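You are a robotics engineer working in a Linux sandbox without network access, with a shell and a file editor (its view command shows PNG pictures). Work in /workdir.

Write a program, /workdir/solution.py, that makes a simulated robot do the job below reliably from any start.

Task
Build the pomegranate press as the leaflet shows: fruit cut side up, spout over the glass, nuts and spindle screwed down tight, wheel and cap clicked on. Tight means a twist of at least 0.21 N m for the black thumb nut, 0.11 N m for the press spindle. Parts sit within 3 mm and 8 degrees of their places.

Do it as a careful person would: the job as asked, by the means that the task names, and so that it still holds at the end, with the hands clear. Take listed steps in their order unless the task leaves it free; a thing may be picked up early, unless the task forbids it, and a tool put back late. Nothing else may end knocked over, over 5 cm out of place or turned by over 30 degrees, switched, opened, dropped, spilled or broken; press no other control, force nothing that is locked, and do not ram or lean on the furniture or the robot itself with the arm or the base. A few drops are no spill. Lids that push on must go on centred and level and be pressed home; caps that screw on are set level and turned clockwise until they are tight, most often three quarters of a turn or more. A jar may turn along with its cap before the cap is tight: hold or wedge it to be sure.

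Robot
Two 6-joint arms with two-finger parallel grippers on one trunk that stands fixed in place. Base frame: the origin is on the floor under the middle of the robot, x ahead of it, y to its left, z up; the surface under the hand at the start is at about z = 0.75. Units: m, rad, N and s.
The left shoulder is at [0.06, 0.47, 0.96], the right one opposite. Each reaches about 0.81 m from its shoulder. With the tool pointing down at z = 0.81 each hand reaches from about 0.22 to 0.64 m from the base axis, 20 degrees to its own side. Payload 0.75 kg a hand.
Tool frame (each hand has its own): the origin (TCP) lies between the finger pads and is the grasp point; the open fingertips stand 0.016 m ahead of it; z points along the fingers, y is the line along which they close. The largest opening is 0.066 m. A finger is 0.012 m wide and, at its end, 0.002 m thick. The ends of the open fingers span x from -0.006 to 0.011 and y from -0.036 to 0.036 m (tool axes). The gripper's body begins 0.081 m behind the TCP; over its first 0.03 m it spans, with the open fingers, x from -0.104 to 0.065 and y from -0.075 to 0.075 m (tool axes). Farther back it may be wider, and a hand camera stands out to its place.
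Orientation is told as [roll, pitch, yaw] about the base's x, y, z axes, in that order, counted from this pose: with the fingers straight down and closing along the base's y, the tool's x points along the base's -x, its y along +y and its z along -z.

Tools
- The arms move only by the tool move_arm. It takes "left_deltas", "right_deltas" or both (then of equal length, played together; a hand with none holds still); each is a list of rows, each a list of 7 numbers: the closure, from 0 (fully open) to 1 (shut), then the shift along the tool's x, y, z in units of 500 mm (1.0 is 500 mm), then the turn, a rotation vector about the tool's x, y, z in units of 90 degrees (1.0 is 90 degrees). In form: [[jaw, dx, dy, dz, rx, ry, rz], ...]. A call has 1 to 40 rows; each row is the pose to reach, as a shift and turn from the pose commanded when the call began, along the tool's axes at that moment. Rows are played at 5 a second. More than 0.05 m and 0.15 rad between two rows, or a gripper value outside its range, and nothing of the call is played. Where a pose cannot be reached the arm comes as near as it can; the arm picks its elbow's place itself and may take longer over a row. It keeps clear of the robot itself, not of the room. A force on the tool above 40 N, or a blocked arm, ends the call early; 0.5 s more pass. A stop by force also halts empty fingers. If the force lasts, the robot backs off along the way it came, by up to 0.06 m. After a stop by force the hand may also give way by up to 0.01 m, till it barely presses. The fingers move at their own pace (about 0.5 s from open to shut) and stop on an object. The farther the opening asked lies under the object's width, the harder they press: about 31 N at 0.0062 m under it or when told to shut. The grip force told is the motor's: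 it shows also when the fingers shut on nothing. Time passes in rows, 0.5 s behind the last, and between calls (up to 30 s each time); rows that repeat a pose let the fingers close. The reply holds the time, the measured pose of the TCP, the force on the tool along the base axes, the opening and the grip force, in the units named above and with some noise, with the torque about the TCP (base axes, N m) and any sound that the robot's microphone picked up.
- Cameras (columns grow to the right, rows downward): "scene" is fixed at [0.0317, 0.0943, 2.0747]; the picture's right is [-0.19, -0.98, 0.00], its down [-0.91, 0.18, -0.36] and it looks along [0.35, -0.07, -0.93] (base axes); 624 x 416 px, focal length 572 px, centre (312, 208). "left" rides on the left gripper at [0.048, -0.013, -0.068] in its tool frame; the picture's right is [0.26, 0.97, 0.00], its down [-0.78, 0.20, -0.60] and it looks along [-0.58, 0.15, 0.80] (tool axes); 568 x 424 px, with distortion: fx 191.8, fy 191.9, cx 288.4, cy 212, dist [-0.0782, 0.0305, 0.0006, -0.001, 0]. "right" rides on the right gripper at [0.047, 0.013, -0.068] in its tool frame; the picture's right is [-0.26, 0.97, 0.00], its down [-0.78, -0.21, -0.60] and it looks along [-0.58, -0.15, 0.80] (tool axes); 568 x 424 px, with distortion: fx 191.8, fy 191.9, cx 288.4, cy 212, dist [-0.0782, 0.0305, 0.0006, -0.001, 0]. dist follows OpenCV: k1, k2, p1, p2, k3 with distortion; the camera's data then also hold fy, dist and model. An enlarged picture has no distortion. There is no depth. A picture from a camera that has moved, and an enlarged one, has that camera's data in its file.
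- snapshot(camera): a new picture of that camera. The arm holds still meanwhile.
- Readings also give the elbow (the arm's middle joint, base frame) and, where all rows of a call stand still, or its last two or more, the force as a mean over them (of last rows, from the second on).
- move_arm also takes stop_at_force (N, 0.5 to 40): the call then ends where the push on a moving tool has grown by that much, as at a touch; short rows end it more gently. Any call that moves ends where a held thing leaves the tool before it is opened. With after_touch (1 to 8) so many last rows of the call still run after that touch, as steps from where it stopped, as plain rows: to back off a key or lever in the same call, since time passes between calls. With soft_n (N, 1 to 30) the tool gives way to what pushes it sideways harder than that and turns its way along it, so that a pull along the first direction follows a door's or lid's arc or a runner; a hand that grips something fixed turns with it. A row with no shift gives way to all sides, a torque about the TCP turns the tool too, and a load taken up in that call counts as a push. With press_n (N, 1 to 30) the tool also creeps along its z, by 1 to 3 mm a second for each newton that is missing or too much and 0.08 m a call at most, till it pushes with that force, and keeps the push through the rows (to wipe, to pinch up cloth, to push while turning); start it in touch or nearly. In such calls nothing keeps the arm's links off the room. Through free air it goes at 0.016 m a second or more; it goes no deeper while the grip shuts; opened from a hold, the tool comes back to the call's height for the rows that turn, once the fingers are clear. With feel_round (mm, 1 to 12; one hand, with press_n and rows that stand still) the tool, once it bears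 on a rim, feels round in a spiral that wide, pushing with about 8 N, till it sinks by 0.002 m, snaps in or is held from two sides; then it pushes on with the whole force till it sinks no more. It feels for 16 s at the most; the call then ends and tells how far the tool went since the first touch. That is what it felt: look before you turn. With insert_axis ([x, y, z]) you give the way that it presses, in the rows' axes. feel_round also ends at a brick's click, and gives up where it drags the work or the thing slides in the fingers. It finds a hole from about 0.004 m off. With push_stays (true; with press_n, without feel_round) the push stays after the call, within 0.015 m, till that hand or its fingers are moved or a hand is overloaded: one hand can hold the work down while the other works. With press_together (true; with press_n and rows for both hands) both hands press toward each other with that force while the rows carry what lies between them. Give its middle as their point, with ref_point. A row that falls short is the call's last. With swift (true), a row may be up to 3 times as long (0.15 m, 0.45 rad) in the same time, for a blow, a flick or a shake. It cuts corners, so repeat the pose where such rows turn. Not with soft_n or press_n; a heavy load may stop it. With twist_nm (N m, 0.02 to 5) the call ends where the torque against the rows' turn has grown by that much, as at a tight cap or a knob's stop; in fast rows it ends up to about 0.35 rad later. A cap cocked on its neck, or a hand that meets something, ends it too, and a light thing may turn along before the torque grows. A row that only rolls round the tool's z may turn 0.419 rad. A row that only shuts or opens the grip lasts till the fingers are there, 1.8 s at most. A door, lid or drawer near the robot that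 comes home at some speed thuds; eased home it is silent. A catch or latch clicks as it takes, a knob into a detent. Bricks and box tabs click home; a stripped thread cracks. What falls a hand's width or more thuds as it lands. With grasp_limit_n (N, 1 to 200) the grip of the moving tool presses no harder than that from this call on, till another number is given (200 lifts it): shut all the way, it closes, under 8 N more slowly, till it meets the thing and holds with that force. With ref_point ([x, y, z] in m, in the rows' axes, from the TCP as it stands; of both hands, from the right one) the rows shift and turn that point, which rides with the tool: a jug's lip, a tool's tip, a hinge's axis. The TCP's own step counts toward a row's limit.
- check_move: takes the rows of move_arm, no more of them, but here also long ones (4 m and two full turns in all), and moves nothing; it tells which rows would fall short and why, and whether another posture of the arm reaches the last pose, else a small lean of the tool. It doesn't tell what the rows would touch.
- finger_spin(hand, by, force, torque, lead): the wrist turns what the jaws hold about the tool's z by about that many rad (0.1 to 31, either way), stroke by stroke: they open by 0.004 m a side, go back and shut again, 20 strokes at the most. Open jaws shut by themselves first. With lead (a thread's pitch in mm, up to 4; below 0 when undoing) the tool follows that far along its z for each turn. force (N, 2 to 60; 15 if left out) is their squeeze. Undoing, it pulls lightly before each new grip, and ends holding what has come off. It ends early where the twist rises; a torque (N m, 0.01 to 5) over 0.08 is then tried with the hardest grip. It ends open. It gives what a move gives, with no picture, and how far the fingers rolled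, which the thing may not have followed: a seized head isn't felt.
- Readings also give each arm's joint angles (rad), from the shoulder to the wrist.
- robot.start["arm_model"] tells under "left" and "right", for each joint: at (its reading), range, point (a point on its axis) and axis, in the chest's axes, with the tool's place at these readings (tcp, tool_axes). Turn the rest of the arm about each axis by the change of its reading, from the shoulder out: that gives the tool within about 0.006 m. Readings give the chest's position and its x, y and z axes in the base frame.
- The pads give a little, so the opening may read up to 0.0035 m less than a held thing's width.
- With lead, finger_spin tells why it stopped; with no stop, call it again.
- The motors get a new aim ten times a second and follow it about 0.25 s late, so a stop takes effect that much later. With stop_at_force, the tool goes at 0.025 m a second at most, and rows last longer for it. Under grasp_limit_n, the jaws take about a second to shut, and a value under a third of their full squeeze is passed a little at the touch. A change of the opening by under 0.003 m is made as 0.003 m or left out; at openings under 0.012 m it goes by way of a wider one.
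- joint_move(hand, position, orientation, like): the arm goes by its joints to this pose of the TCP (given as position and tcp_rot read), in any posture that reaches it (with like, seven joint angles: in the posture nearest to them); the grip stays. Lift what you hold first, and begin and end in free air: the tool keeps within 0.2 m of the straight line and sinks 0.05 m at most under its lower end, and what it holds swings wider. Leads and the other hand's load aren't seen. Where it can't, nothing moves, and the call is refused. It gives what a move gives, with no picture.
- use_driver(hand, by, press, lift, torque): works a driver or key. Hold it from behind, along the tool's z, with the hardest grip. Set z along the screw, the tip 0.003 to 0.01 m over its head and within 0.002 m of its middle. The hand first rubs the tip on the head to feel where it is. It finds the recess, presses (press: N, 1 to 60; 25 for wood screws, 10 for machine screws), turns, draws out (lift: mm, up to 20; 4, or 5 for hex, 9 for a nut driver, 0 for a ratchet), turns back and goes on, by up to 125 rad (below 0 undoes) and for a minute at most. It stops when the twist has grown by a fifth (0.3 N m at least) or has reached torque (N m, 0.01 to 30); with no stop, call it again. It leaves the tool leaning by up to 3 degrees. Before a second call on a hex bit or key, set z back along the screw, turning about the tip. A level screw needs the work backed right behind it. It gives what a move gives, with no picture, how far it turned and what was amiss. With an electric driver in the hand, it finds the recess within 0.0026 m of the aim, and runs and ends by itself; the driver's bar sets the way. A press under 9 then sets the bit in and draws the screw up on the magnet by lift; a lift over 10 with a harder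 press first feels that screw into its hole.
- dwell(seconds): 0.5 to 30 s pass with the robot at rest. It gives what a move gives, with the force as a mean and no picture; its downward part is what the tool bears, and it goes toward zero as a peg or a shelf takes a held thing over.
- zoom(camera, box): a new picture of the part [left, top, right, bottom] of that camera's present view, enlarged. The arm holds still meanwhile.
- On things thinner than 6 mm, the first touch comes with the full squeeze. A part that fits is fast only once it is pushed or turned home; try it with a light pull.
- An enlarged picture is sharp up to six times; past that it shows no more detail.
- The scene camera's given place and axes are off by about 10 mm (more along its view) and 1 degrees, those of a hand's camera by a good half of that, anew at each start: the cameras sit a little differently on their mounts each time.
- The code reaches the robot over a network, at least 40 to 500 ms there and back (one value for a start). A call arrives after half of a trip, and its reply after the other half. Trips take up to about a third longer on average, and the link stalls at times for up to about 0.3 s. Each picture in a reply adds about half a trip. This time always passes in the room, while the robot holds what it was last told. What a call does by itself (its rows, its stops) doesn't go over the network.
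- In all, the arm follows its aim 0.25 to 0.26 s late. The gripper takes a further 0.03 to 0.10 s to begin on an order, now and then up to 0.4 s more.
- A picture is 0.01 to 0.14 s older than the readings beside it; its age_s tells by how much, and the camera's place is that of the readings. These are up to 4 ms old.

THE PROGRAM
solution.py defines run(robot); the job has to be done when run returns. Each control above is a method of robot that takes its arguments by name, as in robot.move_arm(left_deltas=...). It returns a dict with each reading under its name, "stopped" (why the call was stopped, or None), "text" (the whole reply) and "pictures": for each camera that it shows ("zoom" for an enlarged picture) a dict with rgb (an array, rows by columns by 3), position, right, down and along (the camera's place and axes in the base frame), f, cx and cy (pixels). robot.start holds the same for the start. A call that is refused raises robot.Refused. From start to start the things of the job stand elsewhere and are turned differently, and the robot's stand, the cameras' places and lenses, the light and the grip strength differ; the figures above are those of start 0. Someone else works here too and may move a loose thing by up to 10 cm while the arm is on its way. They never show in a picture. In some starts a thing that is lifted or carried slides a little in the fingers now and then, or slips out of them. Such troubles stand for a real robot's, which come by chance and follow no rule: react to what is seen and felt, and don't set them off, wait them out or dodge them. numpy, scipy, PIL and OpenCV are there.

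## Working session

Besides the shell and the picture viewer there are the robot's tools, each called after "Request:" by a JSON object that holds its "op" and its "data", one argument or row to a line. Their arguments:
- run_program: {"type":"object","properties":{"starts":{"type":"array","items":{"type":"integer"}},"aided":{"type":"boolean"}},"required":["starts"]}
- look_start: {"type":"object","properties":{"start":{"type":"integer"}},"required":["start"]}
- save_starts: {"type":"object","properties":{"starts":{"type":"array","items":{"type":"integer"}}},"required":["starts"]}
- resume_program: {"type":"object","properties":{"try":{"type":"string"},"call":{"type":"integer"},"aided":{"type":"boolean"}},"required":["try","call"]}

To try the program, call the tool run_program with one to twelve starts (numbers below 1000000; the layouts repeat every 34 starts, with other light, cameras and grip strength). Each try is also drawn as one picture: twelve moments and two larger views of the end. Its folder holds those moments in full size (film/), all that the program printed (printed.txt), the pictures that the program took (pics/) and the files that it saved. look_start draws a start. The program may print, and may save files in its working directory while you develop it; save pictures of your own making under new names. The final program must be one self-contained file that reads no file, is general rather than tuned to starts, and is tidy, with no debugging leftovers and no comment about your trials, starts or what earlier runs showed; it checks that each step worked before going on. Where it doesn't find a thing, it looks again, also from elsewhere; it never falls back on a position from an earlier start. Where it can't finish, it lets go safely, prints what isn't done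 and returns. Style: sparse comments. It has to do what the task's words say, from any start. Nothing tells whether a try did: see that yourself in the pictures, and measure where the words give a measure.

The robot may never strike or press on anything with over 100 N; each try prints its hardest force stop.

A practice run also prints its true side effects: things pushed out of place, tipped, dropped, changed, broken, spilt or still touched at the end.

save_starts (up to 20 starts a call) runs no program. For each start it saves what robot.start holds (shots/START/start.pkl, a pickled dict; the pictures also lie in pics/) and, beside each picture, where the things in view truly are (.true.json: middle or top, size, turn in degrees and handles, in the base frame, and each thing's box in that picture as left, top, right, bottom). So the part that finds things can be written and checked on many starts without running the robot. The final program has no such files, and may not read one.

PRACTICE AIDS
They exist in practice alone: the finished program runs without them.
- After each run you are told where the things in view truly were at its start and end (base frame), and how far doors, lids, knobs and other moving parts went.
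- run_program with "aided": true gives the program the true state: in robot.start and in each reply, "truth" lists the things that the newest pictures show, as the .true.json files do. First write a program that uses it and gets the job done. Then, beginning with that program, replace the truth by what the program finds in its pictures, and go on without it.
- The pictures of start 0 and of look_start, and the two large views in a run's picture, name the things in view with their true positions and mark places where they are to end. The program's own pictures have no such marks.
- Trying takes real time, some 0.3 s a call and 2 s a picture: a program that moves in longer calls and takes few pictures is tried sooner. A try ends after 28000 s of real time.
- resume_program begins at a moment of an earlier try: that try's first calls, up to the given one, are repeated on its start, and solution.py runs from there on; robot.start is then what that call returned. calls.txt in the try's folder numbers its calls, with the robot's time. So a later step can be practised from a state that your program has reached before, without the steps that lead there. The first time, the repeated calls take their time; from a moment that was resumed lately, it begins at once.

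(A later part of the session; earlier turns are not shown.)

```bash
cd /workdir && cat src/e_arm.py src/j1_drag.py
```

```text
# ---------------------------------------------------------------- arms

TOOL_LENGTH = 0.1997
UPPER_ARM, FOREARM = np.array([0.06, 0.0, 0.3]), 0.3
JOINT_LOW = np.array([-3.0, -1.78, 0.1, -3.0, -1.8, -3.0])
JOINT_HIGH = np.array([3.0, 1.2, 3.05, 3.0, 2.16, 3.0])
DEAD_BAND = np.array([2.5, 5.2, 5.4, 1.8, 2.6, 1.5]) * 1e-3
FULL_OPENING = 0.066
DOWN = np.diag([-1.0, 1.0, -1.0])


def camera_pose(picture):
    u, _, v = np.linalg.svd(np.stack([picture["right"], picture["down"], picture["along"]], 1))
    return frame(picture["position"], u @ v)


class Chain:
    """The geometry of one arm, with the errors of its joint readings and of its camera's mount."""

    def __init__(self, side, start):
        self.side, self.sign = side, 1 if side == "right" else -1
        self.shoulder = np.array([0.06, -0.47 * self.sign, 0.96])
        self.nominal_mount = inv(self.read_pose(start)) @ camera_pose(start["pictures"][side])
        self.guess = np.r_[np.zeros(7), -3e-3, np.zeros(8)]
        self.errors = self.guess.copy()
        self.doubt = np.diag(np.r_[np.array([25, 15, 20, 45, 35, 35, 0.5, 3, 7, 5]) * 1e-3, np.zeros(6)])
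        self.doubt[10:, 10:] = spread([4, 4, 10], 0.5, self.nominal_mount[:3, :3])

    def read_pose(self, reply):
        turn = Rotation.from_euler("xyz", reply[self.side + "_tcp_rot"]).as_matrix()
        return frame(reply[self.side + "_position"], turn @ DOWN)

    def links(self, q):
        """The tool's pose, and a point on each joint's axis and that axis."""
        s = self.sign
        waist = rz(s * q[0])
        upper = waist @ ry(q[1])
        fore = upper @ ry(q[2])
        roll = fore @ rz(s * q[3])
        pitch = roll @ ry(q[4])
        elbow = self.shoulder + upper @ UPPER_ARM
        wrist = elbow + fore[:, 2] * FOREARM
        points = np.array([self.shoulder, self.shoulder, elbow, wrist, wrist, wrist])
        axes = np.array([s * UP, waist[:, 1], waist[:, 1], s * fore[:, 2], roll[:, 1], s * pitch[:, 2]])
        return frame(wrist + pitch[:, 2] * TOOL_LENGTH, pitch @ rz(s * q[5])), points, axes

    def joints(self, T, near=None):
        w = T[:3, 3] - T[:3, 2] * TOOL_LENGTH - self.shoulder
        upper, crank = norm(UPPER_ARM), math.atan2(UPPER_ARM[0], UPPER_ARM[2])
        cosine = (w @ w - upper ** 2 - FOREARM ** 2) / (2 * upper * FOREARM)
        if abs(cosine) > 1:
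            return None
        bend, azimuth = math.acos(cosine), math.atan2(w[1], w[0])
        lift = math.atan2(math.hypot(w[0], w[1]), w[2]) - math.atan2(FOREARM * math.sin(bend), upper + FOREARM * cosine)
        M = (rz(azimuth) @ ry(lift + bend)).T @ T[:3, :3]
        roll, spin = math.atan2(M[1, 2], M[0, 2]), math.atan2(M[2, 1], -M[2, 0])
        pitch = math.acos(min(1.0, max(-1.0, M[2, 2])))
        if abs(wrap(roll - (0 if near is None else self.sign * near[3]))) > (2.2 if near is None else math.pi / 2):
            roll, pitch, spin = wrap(roll + math.pi), -pitch, wrap(spin + math.pi)
        return np.array([self.sign * azimuth, lift - crank, bend + crank, self.sign * roll, pitch, self.sign * spin])

    def loads(self, q):
        """The torque of the arm's own weight on the four joints that sag."""
        T, points, axes = self.links(q)
        masses = np.array([0.35 * points[1] + 0.65 * points[2], (points[2] + points[3]) / 2,
                           points[3] + 0.07 * T[:3, 2] - 0.015 * T[:3, 0]])
        borne = np.array([[0.8, 0.8, 0.9], [0, 0.8, 0.9], [0, 0, 0.9], [0, 0, 0.9]])
        arms = borne @ masses - borne.sum(1)[:, None] * points[1:5]
        return 9.81 * (arms[:, 0] * axes[1:5, 1] - arms[:, 1] * axes[1:5, 0])

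    def misreading(self, q):
        error = self.errors[:6].copy()
        error[1:5] += self.errors[6:10] * self.loads(q)
        return error

    @property
    def mount(self):
        return nudged(self.nominal_mount, self.errors[10:])

    def tool(self, q):
        """Where the tool truly is at these joint readings."""
        return self.links(q + self.misreading(q))[0]

    def readings(self, T, near=None):
        """The joint readings that put the tool truly at T, or None beyond reach."""
        q = self.joints(T, near)
        if q is None:
            return None
        q = q - self.misreading(q - self.errors[:6])
        bent = q[2] > math.atan2(UPPER_ARM[0], UPPER_ARM[2]) + 0.17
        return q if bent and (q > JOINT_LOW).all() and (q < JOINT_HIGH).all() else None

    def camera(self, q):
        """The camera's true pose, and how it moves with each of the errors."""
        T, points, axes = self.links(q + self.misreading(q))
        C = T @ self.mount
        J = np.r_[np.cross(axes, C[:3, 3] - points).T, axes.T]
        return C, np.c_[J, J[:, 1:5] * self.loads(q), np.kron(np.eye(2), T[:3, :3])]


class FixedCamera:
    def __init__(self, picture):
        self.lens, self.nominal = picture, camera_pose(picture)
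        self.guess, self.errors = np.zeros(6), np.zeros(6)
        self.doubt = spread([10, 10, 25], 1.0, self.nominal[:3, :3])

    def camera(self, _):
        return nudged(self.nominal, self.errors), np.eye(6)


class Calibration:
    """Fits the errors of both arms and all three cameras to sightings of the base and of the fingers."""

    def __init__(self, devices):
        self.devices, self.sightings, self.places = devices, [], []
        ends = np.cumsum([len(d.guess) for d in devices])
        self.slots = {d: slice(end - len(d.guess), end) for d, end in zip(devices, ends)}
        self.size = ends[-1]
        self.covariance = None

    def new_place(self, T):
        self.places.append(level(T))
        self.solve()

    def chain_of(self, device, q, place):
        """The camera's pose, the target's pose, and how the target as seen strays from it with each unknown."""
        C, motion = device.camera(q)
        J = np.zeros((6, self.size + 6 * len(self.places)))
        if place is None:
            target, motion = C @ inv(device.mount), motion * (np.arange(motion.shape[1]) >= 10)
        else:
            target = self.places[place]
            J[:, self.size + 6 * place:self.size + 6 * place + 6] = -np.eye(6)
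        J[:, self.slots[device]] = lever(C[:3, 3], target[:3, 3]) @ motion
        return C, target, J

    def doubt(self, device, q, place):
        C, target, J = self.chain_of(device, q, place)
        slack = lever(C[:3, 3], target[:3, 3]) @ spread(0.5, 0.15)
        return root(J @ self.covariance @ J.T + slack @ slack.T)

    def add(self, device, q, place, view, fit):
        M = lever(view.eye, fit.T[:3, 3])
        floor = M @ (spread(0.25, 0.05) if place is not None else spread(0.15, 0.1))
        if isinstance(device, FixedCamera):
            floor = spread(0.3, 0.05)
        info = fit.info @ np.linalg.inv(np.eye(6) + floor @ floor.T @ fit.info)
        weight = root((info + info.T) / 2).T @ np.kron(np.eye(2), view.T[:3, :3])
        self.sightings.append((device, q, place, inv(view.T) @ fit.T, weight))
        self.solve()

    def weed(self):
        self.sightings = [s for s, misfit in zip(self.sightings, self.misfits) if misfit < 5]
        self.solve()

    def solve(self):
        n = self.size + 6 * len(self.places)
        flat = 1 / np.array([0.1, 0.1, 0.7 * MM, 0.03 * DEG, 0.03 * DEG, 0.5]) ** 2
        for step in range(6):
            H, g = np.zeros((n, n)), np.zeros(n)
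            for device, slot in self.slots.items():
                H[slot, slot] = np.linalg.inv(device.doubt @ device.doubt.T)
                g[slot] = H[slot, slot] @ (device.guess - device.errors)
            for k, T in enumerate(self.places):
                slot = slice(self.size + 6 * k, self.size + 6 * k + 6)
                H[slot, slot] = np.diag(flat)
                g[slot] = flat * offset(T, level(T))
            self.misfits = []
            for device, q, place, seen, weight in self.sightings:
                C, target, J = self.chain_of(device, q, place)
                W = weight @ np.kron(np.eye(2), C[:3, :3].T)
                r, J = W @ offset(target, C @ seen), W @ J
                trust = 1 / (1 + r @ r / 25) if step > 1 else 1.0
                H += trust * J.T @ J
                g -= trust * J.T @ r
                self.misfits.append(norm(r))
            self.covariance = np.linalg.inv(H)
            change = self.covariance @ g
            for device, slot in self.slots.items():
                device.errors = device.errors + change[slot]
            self.places = [nudged(T, d) for T, d in zip(self.places, change[self.size:].reshape(-1, 6))]


class Arm(Chain):
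    """Moves one arm by wanted joint readings, leading each joint by the dead band of its friction."""

    def __init__(self, robot, side):
        super().__init__(side, robot.start)
        self.robot, self.lens = robot, robot.start["pictures"][side]
        self.lag, self.jaw = np.zeros(6), 0.0
        self.held, self.as_taken, self.gripped, self.clicked = None, None, 0.0, False
        self.read(robot.start)

    def read(self, reply):
        near = np.delete(np.array(reply[self.side + "_joint angles"], float), 2)
        q = self.joints(self.read_pose(reply), near)
        self.q = near if q is None or np.abs(q - near).max() > 0.1 else q
        self.opening = reply[self.side + "_grip_width"]
        self.force = np.array(reply[self.side + "_contact_force"])
        self.reply = reply
        self.clicked |= any(sound in reply["text"].partition("heard:")[2] for sound in ("snap", "click"))
        log(f"    {self.side} {self.T[:3, 3] * 1e3} w {self.opening * 1e3:.1f} F {self.force} {said(reply)}")  #DBG

    @property
    def T(self):
        return self.tool(self.q)

    def load(self):
        return None if self.held is None else apply(self.held.pose, self.held.kind.skin)

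    def band(self, q):
        """How far each joint trails its aim for its friction, which grows with its load."""
        return DEAD_BAND + np.r_[0, np.abs(self.loads(q)[:2]) * (1.05e-3, 0.5e-3), 0, 0, 0]

    def rows(self, path):
        """The rows that take the arm through these joint readings, and the joint aim that they end on."""
        origin = inv(self.links(self.q + self.lag)[0])
        lead, last, rows = self.lag, self.q, []
        for q in path:
            band = self.band(q)
            lead = np.clip(lead, -band, band)
            pace = np.minimum(np.abs(q - last) / 1.5e-3, 1 if norm(q - last) < 0.04 else 0.5)
            lead = lead + (band * np.sign(q - last) - lead) * pace
            T, last = origin @ self.links(q + lead)[0], q
            rows.append([self.jaw, *(T[:3, 3] / 0.5), *(rotvec(T[:3, :3]) / (math.pi / 2))])
        return rows, last + lead

    def took(self, reply, aim=None, free=False):
        self.read(reply)
        short = f"{self.side} hand out of reach" in reply["text"]
        self.lag = np.zeros(6) if aim is None or short or reply["stopped"] else aim - self.q
        if self.held and (self.opening < 0.5 * self.gripped or "left the tool" in str(reply["stopped"])):
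            thing, self.held = self.held, None
            thing.lose("has left the fingers")
        if aim is not None and not reply["stopped"] and (short or free):
            miss = offset(self.links(self.q)[0], self.links(aim)[0])
            if norm(miss[:3]) > 0.035 or norm(miss[3:]) > 0.15:
                raise Trouble(f"the {self.side} arm has fallen short of its way")

    def relax(self, share=1.0, dragged=0):
        """A free joint trails its aim by its dead band if it was just dragged along, and never by more."""
        band = self.band(self.q)
        self.lag += share * (np.where(dragged, dragged * band, np.clip(self.lag, -band, band)) - self.lag)

    def play(self, path, free=True, **options):
        while path:
            turn = np.cumsum(norm(np.diff([self.q] + path, axis=0)))
            count = max(1, min(40, int((turn < 2.2).sum())))
            part, path, before = path[:count], path[count:], self.q
            rows, aim = self.rows(part)
            self.took(self.robot.move_arm(**{self.side + "_deltas": rows}, **options), aim, free)
            if self.reply["stopped"]:
                if free and "stop_at_force" not in options:
                    raise Trouble(f"the {self.side} arm was stopped: {self.reply['stopped']}")
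                return
            if free:
                went, least = (self.q - part[-6], 5e-3) if count > 5 else (self.q - before, 0.8e-3)
                way = np.sign(aim - part[-1])
                self.relax(min(0.25 + 1.5 * turn[count - 1], 1), way * (way * went > least))

    def paced(self, legs, speed):
        """One joint reading per row along the legs, easing in and out of each."""
        path = []
        for leg in legs:
            poses = [self.links(q)[0] for q in leg]
            moves = np.array([offset(A, B) for A, B in zip(poses, poses[1:])])
            cost = np.max([norm(moves[:, :3]) / speed, norm(moves[:, 3:]) / 0.1, np.abs(np.diff(leg, axis=0)).max(1) / 0.14], 0)
            marks = np.r_[0, np.cumsum(cost + 1e-9)]
            if marks[-1] < 0.01:
                continue
            count = int(marks[-1] + 2.0)
            strides = np.minimum(1, 0.4 * np.minimum(np.arange(count) + 1, count - np.arange(count)))
            while strides.sum() < marks[-1]:
                strides = np.insert(strides, count // 2, 1)
            stops = np.cumsum(strides) / strides.sum() * marks[-1]
            path += list(np.array([np.interp(stops, marks, joint) for joint in np.transpose(leg)]).T)
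        return path

    def follow(self, legs, speed=0.032, **options):
        path = self.paced(legs, speed)
        if path:
            self.play(path + path[-1:], **options)

    def leg(self, q, B, turns=0):
        """Joint readings from q to the pose B, the wrist going straight and the tool turning about the vertical."""
        A = self.tool(q)
        swing = yaw_of(B @ inv(A)) + turns * math.tau
        lean = rotvec(rz(-swing) @ B[:3, :3] @ A[:3, :3].T)
        start, end = (T[:3, 3] - T[:3, 2] * TOOL_LENGTH for T in (A, B))
        count = int(max(norm(end - start) / 0.012, (abs(swing) + norm(lean)) / 0.07)) + 1
        path = [q]
        for s in np.arange(1, count + 1) / count:
            R = rz(s * swing) @ rot(s * lean) @ A[:3, :3]
            q = self.readings(frame(start + s * (end - start) + R[:, 2] * TOOL_LENGTH, R), q)
            if q is None or np.abs(q - path[-1]).max() > 0.45:
                return None
            path.append(q)
        return path

    def line(self, T, speed=0.02, **options):
        leg = self.leg(self.q, T)
        if leg is None:
            raise Trouble(f"the {self.side} arm cannot go there")
        self.follow([leg], speed, **options)

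    def stray(self, T, point):
        """What is left to go to T, told at a point that rides with the tool."""
        now = self.T
        return np.r_[apply(T, point) - apply(now, point), rotvec(T[:3, :3] @ now[:3, :3].T)]

    def settle(self, T, point=(0, 0, 0.01), within=0.6 * MM, rise=0.0, slack=1.5 * MM, tries=5):
        """Closes in on T in small steps, coming down from `rise` above it, till the point is in place."""
        for step in range(tries):
            gap = self.stray(T, point)
            if norm(gap[:2]) < within and abs(gap[2]) < slack and norm(gap[3:]) < 0.8 * DEG:
                break
            if gap[2] < -slack:
                gap[2] = min(gap[2] + max(0.0, rise - (step + 1) * 2 * MM), 0)
            elif gap[2] < slack:
                gap[2] = -0.3 * MM
            gap[3:] *= 0.6
            now = self.T
            q = self.readings(nudged(now, lever(apply(now, point), now[:3, 3]) @ gap), self.q)
            if q is None:
                break
            self.play([q, q])
        log(f"settle {step} {np.round(self.stray(T, point) / np.repeat([MM, DEG], 3), 1)}")  #DBG
        return norm(self.stray(T, point)[:2])

    def roll(self, angle, step, lead=0.0, **options):
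        """Turns the tool about its own axis, advancing by `lead` a turn; tells how far the wrist has gone."""
        turns = np.linspace(0, angle, math.ceil(abs(angle) / step) + 1)
        rows = [[self.jaw, 0, 0, a / math.tau * lead / 0.5, 0, 0, a / (math.pi / 2)] for a in turns[1:]]
        before, aim = self.q[5], self.q + self.lag
        ahead = self.joints(self.links(aim)[0] @ frame((0, 0, angle / math.tau * lead)), aim)
        aim = np.r_[(aim if ahead is None else ahead)[:5], aim[5] + self.sign * angle]
        self.took(self.robot.move_arm(**{self.side + "_deltas": rows}, **options), aim)
        return self.sign * (self.q[5] - before)

    def set_jaw(self, opening, force=None):
        self.jaw = float(np.clip(1 - opening / FULL_OPENING, 0, 1))
        options = {} if force is None else {"grasp_limit_n": force}
        self.read(self.robot.move_arm(**{self.side + "_deltas": [[self.jaw, 0, 0, 0, 0, 0, 0]] * (1 if force is None else 2)}, **options))

    def look(self, points, margin=1.15):
        """An enlarged picture of the hand's camera that takes in these points."""
        lens, size = self.lens, np.array(self.lens["rgb"].shape[1::-1])
        local = apply(inv(self.camera(self.q)[0]), points)
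        slope = np.clip(local[:, :2] / np.maximum(local[:, 2:], 0.02), -1.3, 1.3)
        r2 = np.minimum((slope ** 2).sum(1, keepdims=True), 1.5)
        pixels = slope * (1 + lens["dist"][0] * r2 + lens["dist"][1] * r2 ** 2) * lens["f"] + (lens["cx"], lens["cy"])
        share = np.clip((np.ptp(pixels, axis=0) * margin / size).max(), 1 / 6, 0.75)
        corner = np.clip((pixels.min(0) + pixels.max(0) - share * size) / 2, 0, (1 - share) * size)
        window = [int(v) for v in (*corner, *(corner + share * size))]
        for _ in range(3):
            before = self.links(self.q)[0]
            reply = self.robot.zoom(camera=self.side, box=window)
            picture = reply["pictures"]["zoom"]
            seen = camera_pose(picture) @ inv(self.nominal_mount)
            q = self.joints(seen, self.q)
            self.q = self.q if q is None else q
            if norm(offset(before, seen)[:3]) < 0.5 * MM:
                break
        return View(picture, self.camera(self.q)[0])

    def covers(self, points):
        """Which of these points, given in the tool's frame, lie in the picture of the hand's camera."""
        local = apply(inv(self.mount), points)
        return (np.abs(local[:, :2]) < (1.15, 0.95) * local[:, 2:]).all(1)

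    def blockers(self):
        return [(fingers(self.opening, 1.5), self.T)]


# ---------------------------------------------------------------- pulling the base within reach

ROD_GRIP = (3 * MM, 0, 7 * MM)


def backed_off(G):
    """A pose of the tool on a rod, drawn back along the fingers till they are clear of it."""
    return G @ frame((0, 0, -min(0.035 / max(norm(G[:2, 2]), 0.01), (0.22 - G[2, 3]) / -G[2, 2])))


def between(A, B, share):
    return nudged(A, offset(A, B) * share)


class Mover(Handler):
    """Clears the way and slides the base to where a hand can stand upright over its screws."""

    def headroom(self, T):
        """How much reach is to spare for turning the spindle and both nuts with an upright hand."""
        spare = []
        for x, height in ((0, 0.252), (-ROD_X * MM, 0.225), (ROD_X * MM, 0.225)):
            wrist = apply(T, (x, 0, height + TOOL_LENGTH))
            spare.append(max(0.599 - norm(wrist - arm.shoulder) for arm in self.arms))
        return min(spare)

    def sweep(self, goal):
        rows = np.array([self.base.obstacles(between(self.base.T, goal, s))[0] for s in np.linspace(0, 1, 12)])
        rows[:, 6:8] = 0, 2
        return rows

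    def in_the_way(self, goal, margin=0.012):
        """The things that the base would come close to; it may leave from beside one."""
        rows, found = self.sweep(goal), []
        for thing in self.things:
            if thing is not self.base and thing.parent is None and thing.T is not None:
                skin = apply(thing.T, thing.kind.skin)
                if distances(skin, rows, floor=False).min() < margin:
                    gaps = np.array([distances(skin, row[None], floor=False).min() for row in rows])
                    least = max(gaps[0], 0) - 1 * MM + 0.15 * norm(rows[:, :2] - rows[0, :2])
                    found += [thing] if (gaps < np.minimum(least, margin))[1:].any() else []
        return found

    def stages(self, T):
        """The obstacles of the base at this pose, and then those that each step adds."""
        return [self.base.obstacles(T)] + [Thing(seat.name, T @ seat.pose()).obstacles() for seat in seats()]

    def shut_in(self, T):
        """The parts from which the press, built at this pose, would keep the hands when their turn comes."""
        def effort(thing, press):
            source, best = Stances(thing, thing.T, self.rise_of(thing), np.vstack([self.clutter, self.rack.obstacles(), *press])), 10
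            for hold, arm in itertools.product(holds(thing, thing.T), self.arms):
                if best > 2:
                    best = min([best] + [price for price, _ in source.options(arm, hold)])
            return best

        stages, moved = self.stages(T), self.in_the_way(T)
        parts = [t for t in self.things if t.name in PARTS and t.T is not None and t.parent is None and t not in moved]
        return [t for t in parts if effort(t, stages[:PARTS.index(t.name) + 2]) > effort(t, []) + 1.5]

    def choose_stand(self):
        """Where the press is to be built, and the parts that it would shut in there."""
        options, now, tried = [], yaw_of(self.base.T), []
        for x, y in itertools.product(np.arange(0.33, 0.52, 0.008), np.arange(-0.2, 0.28, 0.008)):
            T = frame((x, y, TABLE), rz(math.copysign(math.pi / 2, math.sin(now))))
            spare = self.headroom(T)
            if spare > 2 * MM and self.ground(apply(T, self.base.kind.skins[0]))[0].min() > 3 * MM:
                moved = self.in_the_way(T)
                if self.rack not in moved:
                    options.append((len(moved) + 25 * abs(y) + 8 * x + 3 * math.exp(-spare / 0.004), T))
        for price, T in sorted(options, key=lambda option: option[0]):
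            if all(norm(offset(T, other)) > 0.025 and price < total for total, other, _ in tried):
                parts = self.shut_in(T)
                tried.append((price + 2 * len(parts), T, parts))
        if not tried:
            raise Trouble("there is no room for the base within reach")
        return min(tried, key=lambda option: option[0])[1:]

    def put_aside(self, thing, stand):
        """Takes a thing clear of the base's way to the stand; tells whether a place for it was found."""
        source, options = self.source(thing), []
        obstacles = np.vstack([self.obstacles(thing), *self.stages(stand)[:PARTS.index(thing.name) + 1]])
        for spot in self.spots(thing, thing.T[:3, 3], self.sweep(stand)):
            ways = carries(self.arms, source, Stances(thing, spot, 0.02, obstacles))
            options += [(way.price + 6 * norm(spot[:2, 3] - thing.T[:2, 3]), way, spot) for way in ways[:1]]
        if options:
            _, way, spot = min(options, key=lambda option: option[0])
            self.move_over(way, thing, spot)
        return bool(options)

    def rod_grips(self, arm, goal):
        """Poses of the tool on the rod of its side, in the base's frame, with the jaws closing along the pull."""
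        x = max((-ROD_X * MM, ROD_X * MM), key=lambda x: -arm.sign * apply(self.base.T, (x, 0, 0))[1])
        poses, others, options = [between(self.base.T, goal, s) for s in (0, 0.33, 0.67, 1)], self.obstacles(self.base), []
        pull = unit(apply(goal, (x, 0, 0)) - apply(self.base.T, (x, 0, 0))) @ poses[1][:3, :3]
        for height, tilt, azimuth in itertools.product((0.1, 0.125, 0.15, 0.165), TILTS, np.arange(24) * math.tau / 24):
            G, price, q = hand_pose((x, 0, height), azimuth, tilt, ROD_GRIP), 0, None
            askew = 1 - (G[:3, 1] @ pull) ** 2
            stations = [(T, G) for T in poses] + [(T, backed_off(G)) for T in (poses[0], goal)]
            for T, pose in stations if askew < 0.6 else ():
                q = arm.readings(T @ pose, q)
                gap = 0 if q is None else clearance(arm, q, np.vstack([others, self.base.obstacles(T)]), 0.036)
                if gap < 6 * MM:
                    break
                price = max(price, strain(q) + 4 * math.exp(-gap / 0.008))
                if T is goal and pose is not G:
                    options.append((price + 25 * height + 0.3 * abs(tilt) + 8 * askew, G))
        return sorted(options, key=lambda option: option[0])[:40]

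    def plan_drag(self, stand):
        """A pose on the way to the stand, as far as may be, and the grips by which the base gets there."""
        def apart(A, B):
            a, b = (apply(G, HAND_BALLS[:, :3]) for G in (A, B))
            return (norm(a[:, None] - b) - HAND_BALLS[:, 3:] - HAND_BALLS[:, 3]).min() > 0.012

        for share in (1, 0.6, 0.3):
            goal = between(self.base.T, stand, share)
            pairs = itertools.product(*[self.rod_grips(arm, goal) for arm in self.arms])
            pairs = [(p + r, A, B) for (p, A), (r, B) in pairs if apart(A, B)]
            if pairs:
                return goal, dict(zip(self.arms, min(pairs, key=lambda pair: pair[0])[1:]))
        raise Trouble("the hands cannot reach the rods of the base")

    def drag(self, stand):
        goal, grips = self.plan_drag(stand)
        log("drag", [(round(G[2, 3], 2), round(tilt_of(G @ frame(R=DOWN)) / DEG), round(abs(G[1, 1]), 2)) for G in grips.values()])  #DBG
        for arm, G in grips.items():
            self.travel(arm, self.above(arm, self.base.T @ backed_off(G), 0), alone=arm is self.arms[0])
            self.sight_press(arm, 5, 2)
            arm.set_jaw(0.036)
            arm.line(self.base.T @ backed_off(G))
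            arm.line(self.base.T @ G)
            arm.settle(self.base.T @ G, within=1 * MM, slack=2 * MM, tries=3)
        for arm in self.arms:
            arm.set_jaw(0, 200)
        holds, aim = [inv(self.base.T) @ arm.T for arm in self.arms], self.base.T
        for _ in range(2):
            start, aim = aim, nudged(aim, offset(self.base.T, goal))
            if not all(3 * MM < arm.opening < 11 * MM for arm in self.arms) or not self.haul(holds, start, aim):
                break
            log(f"  hauled {mmdeg(offset(goal, self.base.T))}")  #DBG
        for arm in self.arms:
            arm.set_jaw(0.036)
            arm.relax()
        for arm, G in grips.items():
            arm.line(arm.T @ inv(G) @ backed_off(G))
            arm.set_jaw(FULL_OPENING)
        self.park(self.arms[1])
        self.sight_press(self.arms[0], 8, 5)

    def haul(self, holds, start, end):
        """Moves both hands with the base and reckons its pose from theirs; tells whether they got through."""
        count = int(max(norm(offset(start, end)[:3]) / 0.005, norm(offset(start, end)[3:]) / 0.02)) + 1
        for steps in np.array_split(np.r_[np.arange(1, count + 1), count] / count, count // 38 + 1):
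            paths = [[arm.readings(between(start, end, s) @ hold, arm.q) for s in steps] for arm, hold in zip(self.arms, holds)]
            if any(q is None for path in paths for q in path):
                return False
            orders = {arm: arm.rows(path) for arm, path in zip(self.arms, paths)}
            reply = self.robot.move_arm(**{arm.side + "_deltas": rows for arm, (rows, _) in orders.items()})
            for arm, (_, aim) in orders.items():
                arm.took(reply, aim)
            a, c, b, d = (apply(T, ROD_GRIP) for T in holds + [arm.T for arm in self.arms])
            turn = math.atan2((d - b)[1], (d - b)[0]) - math.atan2((c - a)[1], (c - a)[0])
            self.base.T = level(frame((b + d) / 2, rz(turn)) @ frame(-(a + c) / 2))
            if reply["stopped"]:
                return False
        return True

    def bring_base_nearer(self):
        """Clears one thing away or, once the way is free, slides the base; tells whether it has done that."""
        stand, shut_in = self.choose_stand()
        blocking = self.in_the_way(stand)
        log(f"stand {stand[:2, 3] * 1e3} way {[t.name for t in blocking]} shut {[t.name for t in shut_in]}")  #DBG
        if any(self.put_aside(thing, stand) for thing in blocking + shut_in):
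            return False
        if blocking:
            raise Trouble(f"there is no place to put the {blocking[0].name} aside")
        self.drag(stand)
        return True
```

```bash
cd /workdir && cat src/h_cell.py; cat vw.py; cat S L
```

```text
# ---------------------------------------------------------------- the workplace

TRUNK = np.array([[0, 0, 0.18, 0.7, 0, 0, 0, 0.85, 1, 0]] + [[0.06, y, 0, 0, 0.1, 0, 0, 1.04, 1, 0] for y in (-0.47, 0.47)])
PARTS = ["glass", "strainer", "pan", "disc", "fruit", "basket", "plate", "column", "column", "crossbar",
         "washer", "washer", "nut", "nut", "spindle", "wheel", "cap"]


class Cell:
    """Knows the arms, the cameras and where the things are."""

    def __init__(self, robot):
        self.robot = robot
        self.arms = [Arm(robot, side) for side in HANDS]
        self.camera = FixedCamera(robot.start["pictures"]["scene"])
        self.calibration = Calibration([*self.arms, self.camera])
        self.base = Thing("base")
        self.things = [self.base]
        self.clutter, self.rack, self.ground = TRUNK, None, None

    def obstacles(self, *without):
        standing = [t for t in self.things if t.T is not None and t.holder is None and t not in without]
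        return np.vstack([self.clutter] + [t.obstacles() for t in standing])

    def rest(self, arm):
        return arm.readings(hand_pose((0.15, -0.62 * arm.sign, 1.08), -0.9 * arm.sign, 0))

    def park(self, arm):
        if norm(arm.q - self.rest(arm)) > 0.1:
            self.travel(arm, self.rest(arm), False)

    def travel(self, arm, goal, alone=True, **options):
        for other in self.arms:
            if alone and other is not arm:
                self.park(other)
        legs = route(arm, arm.q, goal, self.obstacles(), arm.opening, arm.load(), **options)
        if legs is None:
            raise Trouble(f"no free way for the {arm.side} arm")
        arm.follow(legs)

    def make_room(self):
        for arm in self.arms:
            up = lifted(arm, arm.q, 1.06) or [arm.q]
            arm.follow([up, list(np.linspace(up[-1], self.rest(arm), 40))])

    def viewpoints(self, arm, place, marks):
        """Joint readings, well above everything near a place, from which the hand's camera shows these marks."""
        random, found, hand = np.random.default_rng(1), [], fingers(FULL_OPENING, 3)
        for _ in range(4000):
            point = place + random.uniform((-0.26, -0.22, 0.25), (0, 0.22, 0.32))
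            T = hand_pose(point, random.uniform(-2.2, 2.2), random.uniform(-35, 50) * DEG)
            q = arm.readings(T) if 0.28 < point[0] < 0.6 else None
            if q is None or q[2] < 0.6 or abs(q[3]) > 1.3 or abs(q[5]) > 2.6 or q[4] < 0.4:
                continue
            local = apply(inv(arm.camera(q)[0]), marks)
            if (np.abs(local[:, :2]) < (0.95, 0.75) * local[:, 2:]).all():
                if hand.hides(apply(inv(T), marks), arm.mount[:3, 3]).mean() < 0.1:
                    found.append(q)
        return [q for q in found[:200] if clearance(arm, q, self.obstacles(), FULL_OPENING) > 0.04]

    def sight_base(self, arm):
        calibration, place = self.calibration, len(self.calibration.places) - 1
        T, doubt = calibration.places[place], calibration.doubt(arm, arm.q, place)
        blur = 2 * norm(doubt[:3]).max()
        view = arm.look(np.vstack([apply(T, BASE.corners) + d for d in np.r_[np.eye(3), -np.eye(3)] * blur]), 1.05)
        fit = locate([(view, arm.blockers())], BASE, T, doubt, 6)
        keep(view, [(BASE, fit.T)], "cal")  #DBG
        log(f"sight {arm.side} score {fit.score:.2f} n {fit.count} surprise {fit.surprise:.1f} {mmdeg(offset(T, fit.T))}")  #DBG
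        if fit.score < 0.32 or fit.count < 60:
            return False
        calibration.add(arm, arm.q, place, view, fit)
        self.base.T = calibration.places[place]
        return True

    def sight_fingers(self, arm):
        shape = Shape(*fingers(arm.opening).solids[::2])
        view = arm.look(apply(arm.T, [(x, y, z) for x in (-0.01, 0.02) for y in (-0.045, 0.045) for z in (-0.015, 0.02)]))
        fit = locate([(view, ())], shape, arm.T, self.calibration.doubt(arm, arm.q, None))
        keep(view, [(shape, fit.T)], "fingers")  #DBG
        log(f"fingers {arm.side} score {fit.score:.2f} n {fit.count} surprise {fit.surprise:.1f} {mmdeg(offset(arm.T, fit.T))}")  #DBG
        if fit.score > 0.4:
            self.calibration.add(arm, arm.q, None, view, fit)

    def calibrate(self, arm, views=7):
        """Looks at the base from the postures that tell the most about the arm's errors."""
        calibration, done = self.calibration, 0
        options = self.viewpoints(arm, self.base.T[:3, 3], apply(self.base.T, self.base.kind.skin[::9]))

        def worth(q):
            C, target, J = calibration.chain_of(arm, q, len(calibration.places) - 1)
            far = norm(C[:3, 3] - target[:3, 3]) / 0.3
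            J = np.linalg.solve(spread(0.5 * far ** 2, 0.15 * far), J)
            return np.linalg.slogdet(np.eye(6) + J @ calibration.covariance @ J.T)[1] - 0.2 * norm(q - arm.q)

        for _ in range(min(views + 5, len(options))):
            q = options.pop(max(range(len(options)), key=lambda k: worth(options[k])))
            self.travel(arm, q, gap=0.035)
            done += self.sight_base(arm)
            if done in (4, 6):
                self.sight_fingers(arm)
            if done == views:
                return calibration.weed()
        raise Trouble(f"the {arm.side} camera does not find the base")

    def get_bearings(self):
        self.make_room()
        view = overview(self.robot, self.camera)
        fit = find_base(TopView(view))
        if fit is None:
            raise Trouble("the base is not to be seen")
        self.calibration.new_place(fit.T)
        self.calibration.add(self.camera, None, len(self.calibration.places) - 1, view, fit)
        self.base.T = self.calibration.places[-1]
        for arm in self.arms:
            self.calibrate(arm)
        self.rack = Thing("rack", level(find_rack(self.look_over()).T))
        self.things += [self.rack] + [Thing(name) for name in PARTS]
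        for name, seats in RACK_SEATS.items():
            for thing, at in zip(self.named(name), seats):
                thing.mount(self.rack, frame(np.array(at) * MM))

    def named(self, name):
        return [thing for thing in self.things if thing.name == name]

    def look_over(self):
        for arm in self.arms:
            self.park(arm)
        view = overview(self.robot, self.camera)
        keep(view, [], "over")  #DBG
        return TopView(view)

    def assembly(self, carrier, skip=None):
        """The shape of the base or the rack with all that sits on it, and those things."""
        things = [t for t in self.things if t.parent is carrier and t is not skip]
        return Shape(*carrier.kind.shape.solids, *[Posed(t.kind.shape, t.pose) for t in things]), things

    def follow_up(self, top, carrier, finder):
        """Notices when the base or the rack has been moved."""
        shape, _ = self.assembly(carrier)
        fit = top.fit(shape, level(carrier.T), shift=3, turn=1)
        log(f"  {carrier.name} {fit.score:.2f} {mmdeg(offset(level(carrier.T), fit.T))}")  #DBG
        anew = finder(top) if fit.score < 0.4 else None
        if anew is not None:
            anew = top.fit(shape, level(anew.T), shift=3, turn=1)
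            log(f"  {carrier.name} anew {anew.score:.2f} {mmdeg(offset(level(carrier.T), anew.T))}")  #DBG
            fit = anew if anew.score > fit.score + 0.1 else fit
        move = offset(carrier.T, fit.T)
        if fit.score > 0.3 and (norm(move[:2]) > 5 * MM or abs(move[5]) > 2 * DEG):
            carrier.T = level(fit.T)

    def search(self, thing):
        """Looks for a thing with the hands' cameras, first where the press and the rack hide the table from above."""
        eye, known = self.camera.nominal[:3, 3], [t for t in self.things if t.T is not None]
        behind = [level(t.T)[:3, 3] + 0.11 * unit((t.T[:3, 3] - eye) * (1, 1, 0)) for t in (self.base, self.rack)]
        for place in behind + [np.array([0.48, y, TABLE]) for y in (0.35, 0.05, -0.25)]:
            marks = place + [0.06 * heading(a) for a in range(6)]

            def worth(option):
                C = option[0].camera(option[1])[0]
                hidden = np.any([t.kind.shape.hides(apply(inv(t.T), marks), apply(inv(t.T), C[:3, 3])) for t in known], 0)
                return unit(C[:3, 3] - place)[2] - C[2, 2] - hidden.mean()

            options = [(arm, q) for arm in self.arms for q in self.viewpoints(arm, place + (0.1, 0, 0), marks)[:40]]
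            if options:
                arm, q = max(options, key=worth)
                self.travel(arm, q, gap=0.035)
                view = arm.look(place + 2.5 * (marks - place))
                keep(view, [], "search")  #DBG
                for found in survey(TopView(view), [thing], known):
                    thing.T = found.T
                    return
        raise Trouble(f"the {thing.name} is not to be seen")

    def take_stock(self):
        """Finds the loose parts anew; one that is hidden from above is taken to be where it was last seen."""
        top = self.look_over()
        self.follow_up(top, self.base, find_base)
        self.follow_up(top, self.rack, find_rack)
        loose = [t for t in self.things if t.name in PARTS and t.parent is None]
        known = [t for t in self.things if t not in loose]
        found, hidden = survey(top, loose, known), top.cover([t for t in known if t is not self.rack])
        pairs = [(1 if old.T is None else norm(offset(old.T, new.T)[:3]), old, new)
                 for old in loose for new in found if old.name == new.name]
        for _, old, new in sorted(pairs, key=lambda pair: pair[0]):
            if old in loose and new in found:
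                if old.T is None or not lies(new.T) or norm(apply(inv(old.T) @ new.T, new.kind.skin) - new.kind.skin).max() > 0.012:
                    old.T = new.T
                loose.remove(old)
                found.remove(new)
        for thing in loose:
            if thing.T is not None and hidden[top.cover([thing], 0)].sum() < 0.25 * top.cover([thing], 0).sum():
                thing.T = None
            if thing.T is None:
                self.seek_in_seats(top, thing)
            log(f"not found {thing.name} {thing.T is not None}")  #DBG
        self.clutter = np.vstack([TRUNK, find_clutter(top, [t for t in self.things if t.T is not None])])
        self.ground = Ground(top)

    def seek_in_seats(self, top, thing):
        """Looks whether a lost thing has fallen back onto the rack or into its place on the press."""
        places = [(self.rack, frame(np.array(at) * MM)) for at in RACK_SEATS.get(thing.name, ())]
        places += [(self.base, thing.seat.start())] if thing.seat else []
        others = [t for t in self.things if t.T is not None]
        for parent, pose in places:
            if not any(t.name == thing.name and norm(offset(t.T, parent.T @ pose)[:3]) < 0.01 for t in others):
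                score = top.fit(thing.kind.shape, parent.T @ pose, others, turn=3.0 if thing.kind.symmetry else 0.0).score
                log(f"  in seat {thing.name} {parent.name} {score:.2f}")  #DBG
                if score > 0.42:
                    return thing.mount(parent, pose)

    def blockers(self, arm, *skip):
        return arm.blockers() + [(t.kind.shape, t.T) for t in self.things if t.T is not None and t not in skip]

    def aim(self, arm, thing, margin):
        corners = apply(thing.T, thing.kind.skin)
        return arm.look(np.vstack([corners + d for d in np.r_[np.eye(3), -np.eye(3)] * margin]), 1.05)

    def sight(self, arm, thing, shift, turn, view=None, pivot=None):
        """Fits a thing to a picture of the hand's camera; shift and turn tell how sure its pose is, about a pivot."""
        view = view or self.aim(arm, thing, 2.5 * max(shift) * MM)
        pivot = frame(apply(thing.T, (0, 0, thing.kind.at))) if pivot is None else pivot
        doubt = lever(pivot[:3, 3], thing.T[:3, 3]) @ spread(shift, turn, pivot[:3, :3])
        blockers = self.blockers(arm, thing)
        fit = locate([(view, blockers)], thing.kind.shape, thing.T, doubt)
        if fit.score < 0.5:
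            wider = locate_widely(view, blockers, thing.kind.shape, thing.T, 4 * doubt)
            log(f"  wider {fit.score:.2f} {wider.score:.2f} n {fit.count} {wider.count} {mmdeg(offset(fit.T, wider.T))}")  #DBG
            fit = wider if wider.score > fit.score + 0.12 and wider.count > 0.6 * fit.count else fit
        keep(view, [(thing.kind.shape, fit.T)], thing.name)  #DBG
        log(f"  sight {thing.name} score {fit.score:.2f} n {fit.count} surprise {fit.surprise:.1f} {mmdeg(offset(thing.T, fit.T))}")  #DBG
        return fit

    def sight_press(self, arm, shift=2.0, turn=0.4, views=(), skip=None):
        """Measures the base, with all that is built on it, where the hand's camera sees it now."""
        shape, built = self.assembly(self.base, skip)
        views = [self.aim(arm, self.base, 2 * shift * MM), *views]
        blockers = self.blockers(arm, self.base, *built)
        prior, middle = level(self.base.T), self.base.T[:3, 3] + 0.1 * UP
        doubt = lever(middle, prior[:3, 3]) @ spread([shift, shift, 2], [0.4, 0.4, turn])
        fit = locate([(view, blockers) for view in views], shape, prior, doubt, 2)
        [keep(view, [(shape, fit.T)], "press") for view in views[::2]]  #DBG
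        log(f"  sight press score {fit.score:.2f} n {fit.count} surprise {fit.surprise:.1f} {mmdeg(offset(prior, fit.T))}")  #DBG
        if fit.score < 0.25:
            raise Trouble("the press is not where it was")
        self.base.T = fit.T
exec(open('/workdir/st.py').read())
def view_of(path):
    d=pickle.load(open(path,'rb')); d['rgb']=cv2.imdecode(d['jpg'],1)
    v=View(d,d['T']); v.poses=d['poses']; return v
#!/bin/bash
# S prefix: one summary per start
for d in $(ls -d /workdir/runs/$1_start* | sort -V); do
echo "== $(basename $d) $(grep -E 'FINISHED|ENDED' $d/log.txt | cut -c1-230) $(grep '=== check' $d/log.txt | tail -1 | cut -c15-) felt $(grep -c 'press 3 ' $d/log.txt) tries $(grep -c 'vantage' $d/log.txt)"
awk '/=== checkpoint/{n=$3; nx=$7} /^TROUBLE/{print "   after " n " (" nx "): " substr($0,9,110)}' $d/log.txt | head -${2:-9}
done
#!/bin/bash
# L run [n]: short log
grep -v '\[k' /workdir/runs/$1/log.txt | grep -v '^    [lr]' | tail -${2:-60} | cut -c1-200
```

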